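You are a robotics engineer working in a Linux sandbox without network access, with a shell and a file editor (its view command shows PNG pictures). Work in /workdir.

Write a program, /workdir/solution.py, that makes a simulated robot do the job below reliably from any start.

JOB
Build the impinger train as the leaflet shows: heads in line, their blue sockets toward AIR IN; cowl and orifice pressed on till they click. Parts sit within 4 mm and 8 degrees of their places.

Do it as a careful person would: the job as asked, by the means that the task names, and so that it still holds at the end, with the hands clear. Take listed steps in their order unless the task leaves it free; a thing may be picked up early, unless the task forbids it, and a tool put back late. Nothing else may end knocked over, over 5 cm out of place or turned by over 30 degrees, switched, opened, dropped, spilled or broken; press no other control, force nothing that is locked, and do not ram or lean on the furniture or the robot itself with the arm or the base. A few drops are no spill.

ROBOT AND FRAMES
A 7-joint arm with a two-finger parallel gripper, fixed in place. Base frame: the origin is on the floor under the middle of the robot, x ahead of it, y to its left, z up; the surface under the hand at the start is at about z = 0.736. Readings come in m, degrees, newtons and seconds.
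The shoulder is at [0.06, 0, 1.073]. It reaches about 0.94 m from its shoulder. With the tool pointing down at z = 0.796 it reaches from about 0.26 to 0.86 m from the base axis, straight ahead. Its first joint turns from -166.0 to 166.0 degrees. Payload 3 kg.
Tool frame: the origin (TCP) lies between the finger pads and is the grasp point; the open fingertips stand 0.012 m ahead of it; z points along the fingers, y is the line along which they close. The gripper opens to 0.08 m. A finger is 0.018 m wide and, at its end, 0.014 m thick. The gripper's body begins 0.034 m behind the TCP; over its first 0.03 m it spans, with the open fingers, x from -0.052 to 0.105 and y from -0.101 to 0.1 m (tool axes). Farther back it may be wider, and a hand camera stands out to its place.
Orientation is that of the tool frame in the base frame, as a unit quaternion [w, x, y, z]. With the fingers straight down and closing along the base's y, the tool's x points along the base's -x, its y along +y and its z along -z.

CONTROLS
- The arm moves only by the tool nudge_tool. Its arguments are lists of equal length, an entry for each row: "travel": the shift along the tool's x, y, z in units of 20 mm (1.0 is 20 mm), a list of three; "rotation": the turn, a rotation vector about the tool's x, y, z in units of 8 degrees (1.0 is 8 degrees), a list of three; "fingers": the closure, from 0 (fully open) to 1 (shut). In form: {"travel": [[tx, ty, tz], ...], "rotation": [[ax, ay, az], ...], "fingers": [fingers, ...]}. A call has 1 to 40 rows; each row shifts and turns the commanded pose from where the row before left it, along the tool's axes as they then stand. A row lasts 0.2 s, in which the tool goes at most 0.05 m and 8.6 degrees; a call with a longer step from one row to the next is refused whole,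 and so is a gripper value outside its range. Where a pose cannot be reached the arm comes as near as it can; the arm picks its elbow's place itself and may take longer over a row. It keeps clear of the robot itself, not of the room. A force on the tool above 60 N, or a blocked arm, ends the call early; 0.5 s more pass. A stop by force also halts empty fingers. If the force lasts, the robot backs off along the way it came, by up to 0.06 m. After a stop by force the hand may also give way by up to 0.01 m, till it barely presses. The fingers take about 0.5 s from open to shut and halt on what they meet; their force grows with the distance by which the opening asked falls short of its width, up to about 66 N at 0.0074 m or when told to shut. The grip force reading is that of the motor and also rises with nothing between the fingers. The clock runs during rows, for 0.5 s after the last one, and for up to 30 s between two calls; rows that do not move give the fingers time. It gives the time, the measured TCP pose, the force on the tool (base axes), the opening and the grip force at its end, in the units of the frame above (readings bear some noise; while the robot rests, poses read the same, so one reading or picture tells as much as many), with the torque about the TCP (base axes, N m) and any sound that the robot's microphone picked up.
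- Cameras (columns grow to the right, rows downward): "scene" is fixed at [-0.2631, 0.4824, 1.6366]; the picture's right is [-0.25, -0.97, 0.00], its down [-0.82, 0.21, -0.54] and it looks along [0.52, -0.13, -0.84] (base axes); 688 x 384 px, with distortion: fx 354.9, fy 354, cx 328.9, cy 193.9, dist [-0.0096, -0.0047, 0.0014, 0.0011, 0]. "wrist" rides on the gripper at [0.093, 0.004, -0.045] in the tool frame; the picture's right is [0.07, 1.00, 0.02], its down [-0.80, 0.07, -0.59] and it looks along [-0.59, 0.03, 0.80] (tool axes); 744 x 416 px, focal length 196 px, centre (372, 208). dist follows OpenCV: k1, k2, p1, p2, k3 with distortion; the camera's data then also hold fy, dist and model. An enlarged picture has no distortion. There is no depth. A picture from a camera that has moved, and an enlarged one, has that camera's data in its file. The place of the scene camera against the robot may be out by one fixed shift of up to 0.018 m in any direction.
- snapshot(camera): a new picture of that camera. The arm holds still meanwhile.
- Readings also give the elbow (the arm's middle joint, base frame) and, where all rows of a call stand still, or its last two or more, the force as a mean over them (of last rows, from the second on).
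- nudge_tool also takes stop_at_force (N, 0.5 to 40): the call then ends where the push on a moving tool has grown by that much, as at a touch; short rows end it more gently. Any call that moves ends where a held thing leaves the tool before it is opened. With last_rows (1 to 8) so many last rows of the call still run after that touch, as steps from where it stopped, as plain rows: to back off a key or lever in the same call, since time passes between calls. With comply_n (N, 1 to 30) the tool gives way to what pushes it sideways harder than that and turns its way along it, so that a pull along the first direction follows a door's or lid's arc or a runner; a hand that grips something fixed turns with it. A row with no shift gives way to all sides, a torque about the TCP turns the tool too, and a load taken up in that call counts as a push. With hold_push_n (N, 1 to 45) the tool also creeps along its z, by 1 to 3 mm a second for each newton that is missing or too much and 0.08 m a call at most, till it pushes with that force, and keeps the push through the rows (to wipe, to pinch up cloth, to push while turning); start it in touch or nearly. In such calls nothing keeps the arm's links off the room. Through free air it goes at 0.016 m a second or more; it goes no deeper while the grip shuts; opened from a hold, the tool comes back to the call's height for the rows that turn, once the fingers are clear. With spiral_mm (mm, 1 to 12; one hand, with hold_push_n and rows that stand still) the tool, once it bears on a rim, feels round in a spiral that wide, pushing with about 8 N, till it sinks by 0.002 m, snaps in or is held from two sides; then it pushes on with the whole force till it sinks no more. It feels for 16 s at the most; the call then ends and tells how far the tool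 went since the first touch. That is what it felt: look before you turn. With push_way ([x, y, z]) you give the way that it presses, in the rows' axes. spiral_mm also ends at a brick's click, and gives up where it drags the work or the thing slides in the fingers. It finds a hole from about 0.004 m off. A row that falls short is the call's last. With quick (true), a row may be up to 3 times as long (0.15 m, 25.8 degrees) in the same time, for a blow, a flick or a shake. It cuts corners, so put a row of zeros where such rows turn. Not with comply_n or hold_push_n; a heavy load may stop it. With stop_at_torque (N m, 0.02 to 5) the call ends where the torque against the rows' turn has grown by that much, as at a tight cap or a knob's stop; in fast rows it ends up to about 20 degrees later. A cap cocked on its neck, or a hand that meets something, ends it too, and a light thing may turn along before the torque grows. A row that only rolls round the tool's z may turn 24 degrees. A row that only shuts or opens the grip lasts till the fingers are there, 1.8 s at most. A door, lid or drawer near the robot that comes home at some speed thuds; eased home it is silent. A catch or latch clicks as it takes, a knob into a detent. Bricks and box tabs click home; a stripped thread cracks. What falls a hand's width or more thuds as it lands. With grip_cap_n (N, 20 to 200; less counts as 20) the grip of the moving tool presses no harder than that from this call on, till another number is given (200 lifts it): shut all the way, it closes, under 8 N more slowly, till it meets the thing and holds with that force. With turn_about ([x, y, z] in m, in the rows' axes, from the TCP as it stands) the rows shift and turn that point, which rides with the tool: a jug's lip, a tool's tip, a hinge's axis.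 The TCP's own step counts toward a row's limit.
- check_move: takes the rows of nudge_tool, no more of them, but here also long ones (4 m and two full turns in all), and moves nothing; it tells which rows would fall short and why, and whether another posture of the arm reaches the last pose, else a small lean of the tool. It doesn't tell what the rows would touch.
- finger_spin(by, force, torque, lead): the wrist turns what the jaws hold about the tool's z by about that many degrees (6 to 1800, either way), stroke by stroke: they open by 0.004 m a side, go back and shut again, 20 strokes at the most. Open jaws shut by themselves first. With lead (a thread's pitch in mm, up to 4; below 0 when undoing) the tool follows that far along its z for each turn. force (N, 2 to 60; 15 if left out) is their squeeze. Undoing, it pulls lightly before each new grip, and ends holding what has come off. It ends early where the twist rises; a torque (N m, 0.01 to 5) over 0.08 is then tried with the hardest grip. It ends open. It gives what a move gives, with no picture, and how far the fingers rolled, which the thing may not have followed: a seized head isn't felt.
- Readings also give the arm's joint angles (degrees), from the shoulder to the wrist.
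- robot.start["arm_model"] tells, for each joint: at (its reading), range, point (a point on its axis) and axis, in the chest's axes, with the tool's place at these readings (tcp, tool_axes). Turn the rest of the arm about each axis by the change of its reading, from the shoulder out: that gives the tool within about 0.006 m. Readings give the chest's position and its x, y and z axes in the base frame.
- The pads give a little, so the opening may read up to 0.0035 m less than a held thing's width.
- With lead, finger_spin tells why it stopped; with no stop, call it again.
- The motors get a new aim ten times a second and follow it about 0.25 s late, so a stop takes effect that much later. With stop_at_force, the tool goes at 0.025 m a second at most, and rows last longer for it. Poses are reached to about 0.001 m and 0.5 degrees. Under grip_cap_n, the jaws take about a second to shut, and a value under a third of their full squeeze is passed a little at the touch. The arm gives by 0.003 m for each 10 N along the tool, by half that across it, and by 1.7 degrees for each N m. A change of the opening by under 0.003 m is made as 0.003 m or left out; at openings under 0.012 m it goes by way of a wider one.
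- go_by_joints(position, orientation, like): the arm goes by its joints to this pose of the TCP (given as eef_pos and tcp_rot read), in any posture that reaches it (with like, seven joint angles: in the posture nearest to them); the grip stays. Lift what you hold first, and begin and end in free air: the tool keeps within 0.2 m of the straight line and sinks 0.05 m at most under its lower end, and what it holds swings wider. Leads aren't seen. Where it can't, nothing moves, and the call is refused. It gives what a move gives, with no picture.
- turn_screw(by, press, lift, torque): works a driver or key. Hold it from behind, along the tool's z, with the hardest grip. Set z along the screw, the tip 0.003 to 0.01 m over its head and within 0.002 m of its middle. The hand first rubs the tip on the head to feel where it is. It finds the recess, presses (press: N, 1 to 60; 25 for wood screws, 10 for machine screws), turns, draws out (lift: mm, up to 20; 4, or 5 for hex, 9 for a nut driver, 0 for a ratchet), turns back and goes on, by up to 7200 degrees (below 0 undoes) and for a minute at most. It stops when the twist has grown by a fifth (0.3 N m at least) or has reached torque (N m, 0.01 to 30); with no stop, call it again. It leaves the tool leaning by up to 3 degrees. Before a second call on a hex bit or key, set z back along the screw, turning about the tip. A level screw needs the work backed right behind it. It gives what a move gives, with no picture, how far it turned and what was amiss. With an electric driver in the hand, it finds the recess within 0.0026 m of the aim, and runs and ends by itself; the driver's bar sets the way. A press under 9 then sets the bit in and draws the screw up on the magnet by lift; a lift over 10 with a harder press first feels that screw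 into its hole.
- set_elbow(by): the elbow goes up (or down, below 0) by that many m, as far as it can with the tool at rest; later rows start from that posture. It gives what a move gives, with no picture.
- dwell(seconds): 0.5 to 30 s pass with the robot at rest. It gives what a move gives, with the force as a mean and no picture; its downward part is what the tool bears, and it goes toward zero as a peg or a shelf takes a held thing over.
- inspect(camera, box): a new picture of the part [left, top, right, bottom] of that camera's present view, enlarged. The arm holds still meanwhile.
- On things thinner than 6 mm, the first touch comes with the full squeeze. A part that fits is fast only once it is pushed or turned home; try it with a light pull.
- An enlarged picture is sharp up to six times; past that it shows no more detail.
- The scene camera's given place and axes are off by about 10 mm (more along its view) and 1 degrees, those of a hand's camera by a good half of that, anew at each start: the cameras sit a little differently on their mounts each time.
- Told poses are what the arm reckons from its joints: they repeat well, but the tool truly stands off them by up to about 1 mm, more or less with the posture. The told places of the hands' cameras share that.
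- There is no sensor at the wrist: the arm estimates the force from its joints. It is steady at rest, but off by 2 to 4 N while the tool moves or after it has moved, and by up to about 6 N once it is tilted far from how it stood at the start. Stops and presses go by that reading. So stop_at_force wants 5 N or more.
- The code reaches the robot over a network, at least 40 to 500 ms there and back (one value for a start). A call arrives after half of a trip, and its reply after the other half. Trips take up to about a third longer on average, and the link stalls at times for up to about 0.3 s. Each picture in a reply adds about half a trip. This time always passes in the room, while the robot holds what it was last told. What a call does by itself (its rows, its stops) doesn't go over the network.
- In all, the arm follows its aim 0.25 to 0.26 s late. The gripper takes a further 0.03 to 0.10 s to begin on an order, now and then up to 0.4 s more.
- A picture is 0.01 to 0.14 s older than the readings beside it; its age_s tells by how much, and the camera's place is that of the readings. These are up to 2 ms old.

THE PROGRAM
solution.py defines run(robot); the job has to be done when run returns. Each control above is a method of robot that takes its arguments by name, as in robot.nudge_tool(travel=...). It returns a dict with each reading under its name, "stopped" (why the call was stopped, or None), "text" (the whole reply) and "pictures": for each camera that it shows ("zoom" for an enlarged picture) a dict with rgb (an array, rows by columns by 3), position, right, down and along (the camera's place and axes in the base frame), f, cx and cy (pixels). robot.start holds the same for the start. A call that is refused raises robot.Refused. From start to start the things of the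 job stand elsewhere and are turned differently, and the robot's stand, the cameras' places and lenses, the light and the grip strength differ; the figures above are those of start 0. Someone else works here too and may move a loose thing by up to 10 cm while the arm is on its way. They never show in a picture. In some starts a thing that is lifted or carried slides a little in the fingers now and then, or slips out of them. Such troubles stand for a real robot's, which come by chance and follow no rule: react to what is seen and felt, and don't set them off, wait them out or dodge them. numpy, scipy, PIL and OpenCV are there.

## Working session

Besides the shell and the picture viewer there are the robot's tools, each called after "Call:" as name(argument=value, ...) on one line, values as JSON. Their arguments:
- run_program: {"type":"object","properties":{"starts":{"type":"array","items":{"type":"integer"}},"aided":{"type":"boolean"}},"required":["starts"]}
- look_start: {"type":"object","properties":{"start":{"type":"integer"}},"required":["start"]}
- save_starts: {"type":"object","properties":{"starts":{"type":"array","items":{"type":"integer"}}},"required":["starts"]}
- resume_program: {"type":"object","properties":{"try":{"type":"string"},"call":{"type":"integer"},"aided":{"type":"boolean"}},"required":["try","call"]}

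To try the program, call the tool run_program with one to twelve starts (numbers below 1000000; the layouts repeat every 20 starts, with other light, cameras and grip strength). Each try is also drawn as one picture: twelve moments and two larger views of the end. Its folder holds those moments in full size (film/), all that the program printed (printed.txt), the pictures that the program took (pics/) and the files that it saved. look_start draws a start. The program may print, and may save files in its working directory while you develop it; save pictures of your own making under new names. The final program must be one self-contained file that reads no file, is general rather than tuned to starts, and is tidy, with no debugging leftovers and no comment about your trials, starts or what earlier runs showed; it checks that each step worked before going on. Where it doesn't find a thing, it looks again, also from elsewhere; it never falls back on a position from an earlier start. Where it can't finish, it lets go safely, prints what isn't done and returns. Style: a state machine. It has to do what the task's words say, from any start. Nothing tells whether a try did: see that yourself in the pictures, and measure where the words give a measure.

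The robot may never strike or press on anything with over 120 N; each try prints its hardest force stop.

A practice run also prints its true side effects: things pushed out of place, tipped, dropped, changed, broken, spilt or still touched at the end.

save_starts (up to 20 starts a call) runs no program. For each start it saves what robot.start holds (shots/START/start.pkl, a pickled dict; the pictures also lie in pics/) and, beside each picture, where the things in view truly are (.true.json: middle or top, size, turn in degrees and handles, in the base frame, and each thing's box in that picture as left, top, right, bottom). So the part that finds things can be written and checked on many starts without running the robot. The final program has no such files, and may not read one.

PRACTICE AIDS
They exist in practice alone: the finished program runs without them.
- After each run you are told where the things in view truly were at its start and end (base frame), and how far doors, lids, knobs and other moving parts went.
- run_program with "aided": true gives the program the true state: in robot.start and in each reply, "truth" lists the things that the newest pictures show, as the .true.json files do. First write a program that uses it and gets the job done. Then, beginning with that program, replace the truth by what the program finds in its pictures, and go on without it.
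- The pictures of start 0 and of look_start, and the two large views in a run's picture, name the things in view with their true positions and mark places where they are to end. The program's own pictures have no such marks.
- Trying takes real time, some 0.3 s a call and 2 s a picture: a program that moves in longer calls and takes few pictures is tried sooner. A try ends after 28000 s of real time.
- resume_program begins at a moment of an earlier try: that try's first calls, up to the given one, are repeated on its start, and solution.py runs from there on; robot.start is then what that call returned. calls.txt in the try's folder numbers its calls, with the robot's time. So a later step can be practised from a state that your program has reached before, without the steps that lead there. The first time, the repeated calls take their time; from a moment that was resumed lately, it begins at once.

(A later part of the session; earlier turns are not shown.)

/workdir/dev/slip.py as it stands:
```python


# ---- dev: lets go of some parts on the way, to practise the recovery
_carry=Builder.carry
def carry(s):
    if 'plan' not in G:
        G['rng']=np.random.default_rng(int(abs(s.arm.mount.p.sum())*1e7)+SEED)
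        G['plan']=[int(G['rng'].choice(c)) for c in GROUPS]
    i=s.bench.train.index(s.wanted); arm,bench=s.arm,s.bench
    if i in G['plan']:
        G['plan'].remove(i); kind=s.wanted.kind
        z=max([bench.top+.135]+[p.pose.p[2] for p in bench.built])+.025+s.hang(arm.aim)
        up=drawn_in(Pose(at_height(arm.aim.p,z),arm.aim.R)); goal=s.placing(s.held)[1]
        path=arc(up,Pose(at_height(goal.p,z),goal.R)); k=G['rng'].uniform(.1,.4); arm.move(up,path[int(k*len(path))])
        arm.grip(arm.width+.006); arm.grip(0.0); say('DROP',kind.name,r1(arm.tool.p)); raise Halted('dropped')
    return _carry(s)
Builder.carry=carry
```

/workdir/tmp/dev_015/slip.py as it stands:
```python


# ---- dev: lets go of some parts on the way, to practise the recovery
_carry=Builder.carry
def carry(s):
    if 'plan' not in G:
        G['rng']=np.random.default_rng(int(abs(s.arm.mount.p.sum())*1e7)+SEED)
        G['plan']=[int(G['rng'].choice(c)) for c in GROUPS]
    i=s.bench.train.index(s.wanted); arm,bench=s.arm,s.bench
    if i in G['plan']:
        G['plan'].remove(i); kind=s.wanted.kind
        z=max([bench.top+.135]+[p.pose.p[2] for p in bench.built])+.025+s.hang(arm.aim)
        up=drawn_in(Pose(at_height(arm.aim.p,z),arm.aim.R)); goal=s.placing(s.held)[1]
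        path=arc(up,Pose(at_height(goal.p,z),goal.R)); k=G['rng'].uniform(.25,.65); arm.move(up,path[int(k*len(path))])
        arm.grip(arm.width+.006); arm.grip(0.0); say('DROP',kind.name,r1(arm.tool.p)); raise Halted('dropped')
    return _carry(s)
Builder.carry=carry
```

Call:
run_program(starts=[22,34,23,26,27,29], aided=true)

```text
start 22: the program ran to its end; ended at 2223 s after 1096 calls; force stops 0; side effects: none; picture: runs/016_start22/film.png
truly, at the start (base frame, m): impinger bottle middle [0.254, 0.622, 0.792], turned -58.0 degrees; impinger head middle [0.25, 0.821, 0.816], turned 107.0 degrees; impinger bottle middle [0.299, 0.547, 0.792], turned -31.0 degrees; impinger head middle [0.275, 0.766, 0.816], turned 37.0 degrees; impinger bottle middle [0.202, 0.4, 0.792], turned -20.0 degrees; impinger head middle [0.3, 0.711, 0.816], turned -76.0 degrees; impinger bottle middle [0.21, 0.543, 0.792], turned -6.0 degrees; impinger head middle [0.325, 0.656, 0.816], turned 111.0 degrees; amber link tube middle [0.498, 0.149, 0.772], turned 131.0 degrees; amber link tube middle [0.551, 0.088, 0.772], turned 131.0 degrees; amber link tube middle [0.603, 0.027, 0.772], turned 131.0 degrees; inlet filter cassette middle [0.548, 0.203, 0.773], turned -13.0 degrees; drying tube middle [0.625, 0.113, 0.787], turned -101.0 degrees; inlet cowl middle [0.584, 0.146, 0.777], turned 61.0 degrees; brass orifice middle [0.664, 0.069, 0.771], turned 124.0 degrees; fittings holder middle [0.578, 0.112, 0.753], turned -49.0 degrees
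truly, at the end (base frame, m): impinger bottle middle [0.312, 0.408, 0.799], turned -3.0 degrees; impinger head middle [0.154, 0.499, 0.759], turned -43.0 degrees; impinger bottle middle [0.423, 0.328, 0.799], turned -80.0 degrees; impinger head middle [0.369, 0.368, 0.823], turned -35.0 degrees; impinger bottle middle [0.479, 0.288, 0.799], turned -56.0 degrees; impinger head middle [0.423, 0.328, 0.823], turned -31.0 degrees; impinger bottle middle [0.368, 0.368, 0.799], turned 18.0 degrees; impinger head middle [0.479, 0.288, 0.823], turned -35.0 degrees; amber link tube middle [-0.111, 0.166, 0.05], turned 24.0 degrees; amber link tube middle [0.396, 0.348, 0.894], turned 141.0 degrees; amber link tube middle [0.451, 0.308, 0.894], turned 143.0 degrees; inlet filter cassette middle [0.228, 0.437, 0.759], turned -53.0 degrees; drying tube middle [0.49, 0.281, 0.909], turned 149.0 degrees; inlet cowl middle [0.46, 0.458, 0.759], turned 145.0 degrees; brass orifice middle [0.666, 0.068, 0.771], turned 124.0 degrees; cooling block middle [0.396, 0.348, 0.765], turned -36.0 degrees
Not done: cassette, cowl, orifice. The step 'carry' kept failing.
again: [('survey', None, 2), ('take_stock', None, 2), ('approach', 2, 3), ('pick', 2, 3), ('lift', 2, 3), ('carry', 2, 3), ('choose', 2, 3), ('approach', 7, 2), ('pick', 7, 2), ('lift', 7, 2), ('carry', 7, 2), ('align', 7, 2), ('insert', 7, 2), ('press', 7, 2), ('release', 7, 2), ('verify', 7, 2), ('choose', 7, 2), ('approach', 9, 7), ('pick', 9, 6), ('lift', 9, 5), ('carry', 9, 8), ('recover', 9, 2), ('survey', 9, 2), ('take_stock', 9, 2), ('choose', 9, 7), ('align', 9, 6), ('insert', 9, 6), ('press', 9, 3), ('release', 9, 3), ('verify', 9, 3), ('approach', 11, 5), ('pick', 11, 4), ('lift', 11, 3), ('carry', 11, 3), ('recover',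 11, 2), ('survey', 11, 2), ('take_stock', 11, 2), ('choose', 11, 5), ('approach', 12, 6), ('pick', 12, 4), ('lift', 12, 4), ('carry', 12, 13), ('align', 12, 12), ('insert', 12, 12), ('press', 12, 3), ('release', 12, 3), ('verify', 12, 3), ('choose', 12, 4)]

start 34: the program ran to its end; ended at 1902 s after 788 calls; force stops 0; side effects: none; picture: runs/016_start34/film.png
truly, at the start (base frame, m): impinger bottle middle [0.202, 0.485, 0.794], turned -48.0 degrees; impinger head middle [0.291, 0.749, 0.817], turned 15.0 degrees; impinger bottle middle [0.087, 0.5, 0.794], turned -27.0 degrees; impinger head middle [0.306, 0.692, 0.817], turned -165.0 degrees; impinger bottle middle [0.211, 0.4, 0.794], turned -54.0 degrees; impinger head middle [0.32, 0.635, 0.817], turned 50.0 degrees; impinger bottle middle [0.28, 0.39, 0.794], turned -54.0 degrees; impinger head middle [0.335, 0.578, 0.817], turned -62.0 degrees; amber link tube middle [0.584, 0.116, 0.774], turned 116.0 degrees; amber link tube middle [0.619, 0.046, 0.774], turned 118.0 degrees; amber link tube middle [0.654, -0.025, 0.774], turned 116.0 degrees; inlet filter cassette middle [0.643, 0.155, 0.775], turned -79.0 degrees; drying tube middle [0.695, 0.051, 0.788], turned -69.0 degrees; inlet cowl middle [0.657, 0.094, 0.779], turned 176.0 degrees; brass orifice middle [0.72, 0.0, 0.773], turned 38.0 degrees; cooling block middle [0.448, 0.294, 0.767], turned -2.0 degrees
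truly, at the end (base frame, m): impinger bottle middle [0.417, 0.297, 0.801], turned -147.0 degrees; impinger head middle [0.35, 0.298, 0.824], turned -2.0 degrees; impinger bottle middle [0.35, 0.298, 0.801], turned -74.0 degrees; impinger head middle [0.417, 0.297, 0.824], turned -2.0 degrees; impinger bottle middle [0.483, 0.294, 0.801], turned -10.0 degrees; impinger head middle [0.483, 0.295, 0.824], turned -2.0 degrees; impinger bottle middle [0.549, 0.292, 0.801], turned -57.0 degrees; impinger head middle [0.549, 0.292, 0.824], turned -2.0 degrees; amber link tube middle [0.384, 0.298, 0.893], turned 179.0 degrees; amber link tube middle [0.344, 0.107, 0.768], turned 140.0 degrees; amber link tube middle [0.452, -0.001, 0.774], turned 124.0 degrees; inlet filter cassette middle [0.417, 0.173, 0.775], turned -68.0 degrees; drying tube middle [0.48, 0.076, 0.788], turned -64.0 degrees; inlet cowl middle [0.44, 0.116, 0.779], turned -177.0 degrees; brass orifice middle [0.516, 0.031, 0.773], turned 45.0 degrees
Not done: link, link, drying tube, cassette, cowl, orifice. The step 'approach' kept failing.
again: [('approach', 1, 2), ('pick', 1, 2), ('lift', 1, 2), ('carry', 1, 2), ('choose', 1, 2), ('approach', 2, 2), ('choose', 2, 2), ('approach', 3, 2), ('choose', 3, 2), ('approach', 9, 13), ('survey', 9, 12), ('take_stock', 9, 12), ('choose', 9, 12), ('drag', 9, 7)]

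start 23: the program ran to its end; ended at 2264 s after 1087 calls; force stops 0; side effects: imp bend on the floor; picture: runs/016_start23/film.png
truly, at the start (base frame, m): impinger bottle middle [0.306, 0.485, 0.784], turned -72.0 degrees; impinger head middle [0.604, 0.465, 0.807], turned 120.0 degrees; impinger bottle middle [0.353, 0.303, 0.784], turned -77.0 degrees; impinger head middle [0.617, 0.408, 0.807], turned 142.0 degrees; impinger bottle middle [0.494, 0.371, 0.784], turned -101.0 degrees; impinger head middle [0.63, 0.351, 0.807], turned -162.0 degrees; impinger bottle middle [0.416, 0.237, 0.784], turned -90.0 degrees; impinger head middle [0.643, 0.294, 0.807], turned -76.0 degrees; amber link tube middle [0.506, -0.06, 0.764], turned 105.0 degrees; amber link tube middle [0.526, -0.136, 0.764], turned -76.0 degrees; amber link tube middle [0.547, -0.211, 0.764], turned 105.0 degrees; inlet filter cassette middle [0.571, -0.034, 0.765], turned 18.0 degrees; drying tube middle [0.602, -0.145, 0.778], turned 102.0 degrees; inlet cowl middle [0.595, -0.103, 0.769], turned 7.0 degrees; brass orifice middle [0.617, -0.2, 0.763], turned -133.0 degrees; cooling block middle [0.523, 0.192, 0.757], turned -76.0 degrees
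truly, at the end (base frame, m): impinger bottle middle [0.498, 0.289, 0.79], turned -110.0 degrees; impinger head middle [0.498, 0.289, 0.814], turned -76.0 degrees; impinger bottle middle [0.515, 0.224, 0.79], turned -92.0 degrees; impinger head middle [0.515, 0.224, 0.814], turned -75.0 degrees; impinger bottle middle [0.532, 0.159, 0.79], turned -86.0 degrees; impinger head middle [0.532, 0.159, 0.814], turned -77.0 degrees; impinger bottle middle [0.548, 0.095, 0.79], turned -107.0 degrees; impinger head middle [0.548, 0.095, 0.814], turned -76.0 degrees; amber link tube middle [0.507, 0.256, 0.883], turned 104.0 degrees; amber link tube middle [0.524, 0.191, 0.883], turned -75.0 degrees; inlet filter cassette middle [0.567, -0.046, 0.765], turned 14.0 degrees; drying tube middle [0.589, -0.16, 0.778], turned 98.0 degrees; inlet cowl middle [0.585, -0.117, 0.769], turned 3.0 degrees; brass orifice middle [0.6, -0.215, 0.763], turned -137.0 degrees; fittings holder middle [0.548, -0.138, 0.745], turned -79.0 degrees
Not done: link, drying tube, cassette, cowl, orifice. The step 'survey' kept failing.
again: [('approach', 3, 2), ('pick', 3, 2), ('lift', 3, 2), ('carry', 3, 2), ('choose', 3, 2), ('approach', 8, 8), ('pick', 8, 2), ('lift', 8, 2), ('carry', 8, 2), ('survey', 8, 7), ('take_stock', 8, 7), ('choose', 8, 8), ('approach', 9, 7), ('survey', 9, 6), ('take_stock', 9, 6), ('choose', 9, 7), ('approach', 10, 12), ('survey', 10, 13), ('take_stock', 10, 12), ('choose', 10, 11)]

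start 26: the program ran to its end; ended at 2874 s after 1225 calls; force stops 0; side effects: none; picture: runs/016_start26/film.png
truly, at the start (base frame, m): impinger bottle middle [0.319, 0.445, 0.791], turned -59.0 degrees; impinger head middle [0.538, 0.49, 0.814], turned -87.0 degrees; impinger bottle middle [0.413, 0.354, 0.791], turned -80.0 degrees; impinger head middle [0.571, 0.44, 0.814], turned 15.0 degrees; impinger bottle middle [0.441, 0.215, 0.791], turned -114.0 degrees; impinger head middle [0.603, 0.391, 0.814], turned -51.0 degrees; impinger bottle middle [0.384, 0.257, 0.791], turned -98.0 degrees; impinger head middle [0.635, 0.341, 0.814], turned 172.0 degrees; amber link tube middle [0.545, -0.101, 0.772], turned 81.0 degrees; amber link tube middle [0.533, -0.178, 0.772], turned 81.0 degrees; amber link tube middle [0.521, -0.256, 0.772], turned 81.0 degrees; inlet filter cassette middle [0.616, -0.104, 0.772], turned -102.0 degrees; drying tube middle [0.598, -0.218, 0.785], turned 22.0 degrees; inlet cowl middle [0.607, -0.172, 0.776], turned 81.0 degrees; brass orifice middle [0.59, -0.275, 0.77], turned -105.0 degrees; fittings holder middle [0.568, -0.184, 0.753], turned -99.0 degrees
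truly, at the end (base frame, m): impinger bottle middle [0.531, 0.244, 0.798], turned -87.0 degrees; impinger head middle [0.531, 0.244, 0.821], turned -96.0 degrees; impinger bottle middle [0.524, 0.177, 0.798], turned -102.0 degrees; impinger head middle [0.524, 0.176, 0.821], turned -96.0 degrees; impinger bottle middle [0.508, 0.044, 0.798], turned -109.0 degrees; impinger head middle [0.516, 0.112, 0.821], turned -140.0 degrees; impinger bottle middle [0.516, 0.112, 0.798], turned -123.0 degrees; impinger head middle [0.507, 0.043, 0.821], turned -32.0 degrees; amber link tube middle [0.527, 0.21, 0.89], turned 84.0 degrees; amber link tube middle [0.475, 0.042, 0.888], turned 23.0 degrees; amber link tube middle [0.524, 0.142, 0.89], turned -86.0 degrees; inlet filter cassette middle [0.611, 0.1, 0.758], turned 17.0 degrees; drying tube middle [0.521, 0.034, 0.904], turned 114.0 degrees; inlet cowl middle [0.533, 0.26, 0.878], turned 80.0 degrees; brass orifice middle [0.564, -0.249, 0.77], turned -100.0 degrees
Not done: cassette, cowl, orifice. The step 'approach' kept failing.
again: [('approach', 3, 2), ('pick', 3, 2), ('lift', 3, 2), ('carry', 3, 2), ('choose', 3, 2), ('approach', 9, 6), ('pick', 9, 2), ('lift', 9, 2), ('carry', 9, 2), ('survey', 9, 5), ('take_stock', 9, 5), ('choose', 9, 6), ('drag', 9, 4), ('approach', 10, 6), ('survey', 10, 6), ('take_stock', 10, 6), ('choose', 10, 6), ('drag', 10, 3), ('approach', 12, 13), ('pick', 12, 2), ('lift', 12, 2), ('carry', 12, 9), ('recover', 12, 2), ('survey', 12, 9), ('take_stock', 12, 9), ('choose', 12, 11), ('align', 12, 8), ('insert', 12, 8), ('drag', 12, 6)]

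start 27: the program ran to its end; ended at 1554 s after 682 calls; force stops 0; side effects: none; picture: runs/016_start27/film.png
truly, at the start (base frame, m): impinger bottle middle [0.167, 0.556, 0.787], turned -73.0 degrees; impinger head middle [0.286, 0.694, 0.813], turned -171.0 degrees; impinger bottle middle [0.213, 0.614, 0.787], turned -74.0 degrees; impinger head middle [0.336, 0.654, 0.813], turned -42.0 degrees; impinger bottle middle [0.215, 0.394, 0.787], turned -47.0 degrees; impinger head middle [0.385, 0.615, 0.813], turned 141.0 degrees; impinger bottle middle [0.286, 0.495, 0.787], turned -54.0 degrees; impinger head middle [0.435, 0.575, 0.813], turned 10.0 degrees; amber link tube middle [0.566, 0.067, 0.766], turned 146.0 degrees; amber link tube middle [0.636, 0.02, 0.766], turned 146.0 degrees; amber link tube middle [0.707, -0.027, 0.766], turned 146.0 degrees; inlet filter cassette middle [0.601, 0.135, 0.767], turned -133.0 degrees; drying tube middle [0.705, 0.066, 0.781], turned 30.0 degrees; inlet cowl middle [0.655, 0.092, 0.771], turned 159.0 degrees; brass orifice middle [0.756, 0.032, 0.764], turned -48.0 degrees; cooling block middle [0.407, 0.313, 0.759], turned -19.0 degrees
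truly, at the end (base frame, m): impinger bottle middle [0.374, 0.325, 0.795], turned -124.0 degrees; impinger head middle [0.307, 0.349, 0.82], turned -20.0 degrees; impinger bottle middle [0.306, 0.349, 0.795], turned -107.0 degrees; impinger head middle [0.375, 0.325, 0.82], turned -19.0 degrees; impinger bottle middle [0.51, 0.278, 0.795], turned -81.0 degrees; impinger head middle [0.441, 0.301, 0.82], turned -19.0 degrees; impinger bottle middle [0.441, 0.301, 0.795], turned 4.0 degrees; impinger head middle [0.51, 0.278, 0.82], turned -19.0 degrees; amber link tube middle [0.341, 0.337, 0.894], turned 160.0 degrees; amber link tube middle [0.225, 0.527, 0.741], turned -142.0 degrees; amber link tube middle [0.706, -0.026, 0.766], turned 147.0 degrees; inlet filter cassette middle [0.601, 0.135, 0.767], turned -135.0 degrees; drying tube middle [0.705, 0.066, 0.781], turned 30.0 degrees; inlet cowl middle [0.657, 0.092, 0.771], turned 159.0 degrees; brass orifice middle [0.756, 0.032, 0.764], turned -48.0 degrees; impinger head stand middle [0.36, 0.634, 0.787], turned -39.0 degrees
Not done: link, link, drying tube, cassette, cowl, orifice. The step 'approach' kept failing.
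again: [('approach', 1, 3), ('pick', 1, 3), ('lift', 1, 3), ('carry', 1, 3), ('choose', 1, 3), ('approach', 3, 2), ('choose', 3, 2), ('approach', 9, 13), ('pick', 9, 5), ('lift', 9, 4), ('carry', 9, 4), ('recover', 9, 3), ('survey', 9, 7), ('take_stock', 9, 7), ('choose', 9, 12), ('drag', 9, 3), ('set_aside', 9, 3)]

start 29: the program ran to its end; ended at 2310 s after 1113 calls; force stops 0; side effects: imp bend on the floor; picture: runs/016_start29/film.png
truly, at the start (base frame, m): impinger bottle middle [0.026, 0.66, 0.789], turned -84.0 degrees; impinger head middle [0.153, 0.796, 0.814], turned -36.0 degrees; impinger bottle middle [0.091, 0.492, 0.789], turned -26.0 degrees; impinger head middle [0.183, 0.739, 0.814], turned 133.0 degrees; impinger bottle middle [0.16, 0.459, 0.789], turned -55.0 degrees; impinger head middle [0.213, 0.681, 0.814], turned -176.0 degrees; impinger bottle middle [0.161, 0.575, 0.789], turned -18.0 degrees; impinger head middle [0.244, 0.624, 0.814], turned -71.0 degrees; amber link tube middle [0.419, 0.147, 0.767], turned 158.0 degrees; amber link tube middle [0.499, 0.114, 0.767], turned 158.0 degrees; amber link tube middle [0.579, 0.082, 0.767], turned -23.0 degrees; inlet filter cassette middle [0.44, 0.222, 0.767], turned -21.0 degrees; drying tube middle [0.558, 0.175, 0.783], turned -5.0 degrees; inlet cowl middle [0.493, 0.213, 0.772], turned -158.0 degrees; brass orifice middle [0.616, 0.151, 0.765], turned -136.0 degrees; cooling block middle [0.382, 0.397, 0.759], turned 12.0 degrees
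truly, at the end (base frame, m): impinger bottle middle [0.273, 0.373, 0.796], turned -28.0 degrees; impinger head middle [0.274, 0.373, 0.822], turned 13.0 degrees; impinger bottle middle [0.346, 0.389, 0.796], turned -59.0 degrees; impinger head middle [0.347, 0.389, 0.822], turned 12.0 degrees; impinger bottle middle [0.49, 0.421, 0.796], turned -80.0 degrees; impinger head middle [0.417, 0.404, 0.822], turned 13.0 degrees; impinger bottle middle [0.417, 0.405, 0.796], turned -36.0 degrees; impinger head middle [0.49, 0.421, 0.822], turned 12.0 degrees; amber link tube middle [0.31, 0.381, 0.898], turned -167.0 degrees; amber link tube middle [0.382, 0.397, 0.898], turned 12.0 degrees; inlet filter cassette middle [0.44, 0.222, 0.767], turned -21.0 degrees; drying tube middle [0.558, 0.175, 0.783], turned -5.0 degrees; inlet cowl middle [0.493, 0.213, 0.772], turned -158.0 degrees; brass orifice middle [0.616, 0.151, 0.765], turned -136.0 degrees; fittings holder middle [0.514, 0.151, 0.746], turned -22.0 degrees
Not done: link, drying tube, cassette, cowl, orifice. The step 'survey' kept failing.
again: [('approach', 0, 2), ('pick', 0, 2), ('lift', 0, 2), ('carry', 0, 2), ('choose', 0, 2), ('approach', 2, 2), ('choose', 2, 2), ('approach', 3, 6), ('pick', 3, 4), ('lift', 3, 3), ('carry', 3, 3), ('recover', 3, 2), ('survey', 3, 3), ('take_stock', 3, 3), ('choose', 3, 6), ('drag', 3, 2), ('approach', 7, 2), ('pick', 7, 2), ('lift', 7, 2), ('carry', 7, 2), ('align', 7, 2), ('insert', 7, 2), ('press', 7, 2), ('release', 7, 2), ('verify', 7, 2), ('choose', 7, 2), ('approach', 8, 2), ('pick', 8, 2), ('lift', 8, 2), ('carry', 8, 2), ('choose', 8, 2), ('approach', 9, 7), ('survey', 9, 7), ('take_stock', 9, 7), ('choose', 9, 7), ('approach', 10, 12), ('survey', 10, 13), ('take_stock',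 10, 12), ('choose', 10, 11)]
```

```bash
cd /workdir && wc -l dev/p*.py && cat build.sh slip.sh lg.sh ed.py
```

```text
  111 dev/p1_geom.py
  122 dev/p2_view.py
  155 dev/p3_shapes.py
  231 dev/p4_fit.py
  203 dev/p5_arm.py
   62 dev/p6_kit.py
  193 dev/p7_bench.py
  568 dev/p8_job.py
 1645 total
cd /workdir; cat dev/p[0-9]*.py > dev/sol.py
if [ "$1" = spy ]; then cat dev/sol.py dev/spy.py > solution.py; fi
if [ "$1" = final ]; then cp dev/sol.py solution.py; fi
python3 -c "import sys; sys.path.insert(0,'.'); import solution"
# slip.sh SEED GROUPS : spy build with injected drops
cd /workdir; bash build.sh spy; cat dev/slip.py >> solution.py; echo "SEED=$1; GROUPS=$2" >> solution.py; python3 -c "import solution"
# lg.sh run_start 'from pattern' lines
grep -v "feel False\|CHOOSE\|SET_ELBOW\|TAKE_STOCK" runs/${1/_/_start}/log.txt | sed 's/stopped in row/row/; s/heard None //; s/the commanded pose.*|/|/; s/out of reach, approached as far as the arm can//; s/^ *//' | cut -c1-${4:-140} | awk "/$2/{f=1} f" | head -${3:-30}
def sub(f,a,b,n=1):
    f='/workdir/dev/'+f; s=open(f).read(); assert s.count(a)>=1,('missing',f,a[:60]); assert n==0 or s.count(a)==n,('count',s.count(a),a[:60]); open(f,'w').write(s.replace(a,b))
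def block(f,start,end,new):
    f='/workdir/dev/'+f; s=open(f).read(); a=s.index(start); b=s.index(end,a+len(start)) if end else len(s); open(f,'w').write(s[:a]+new+s[b:])
```

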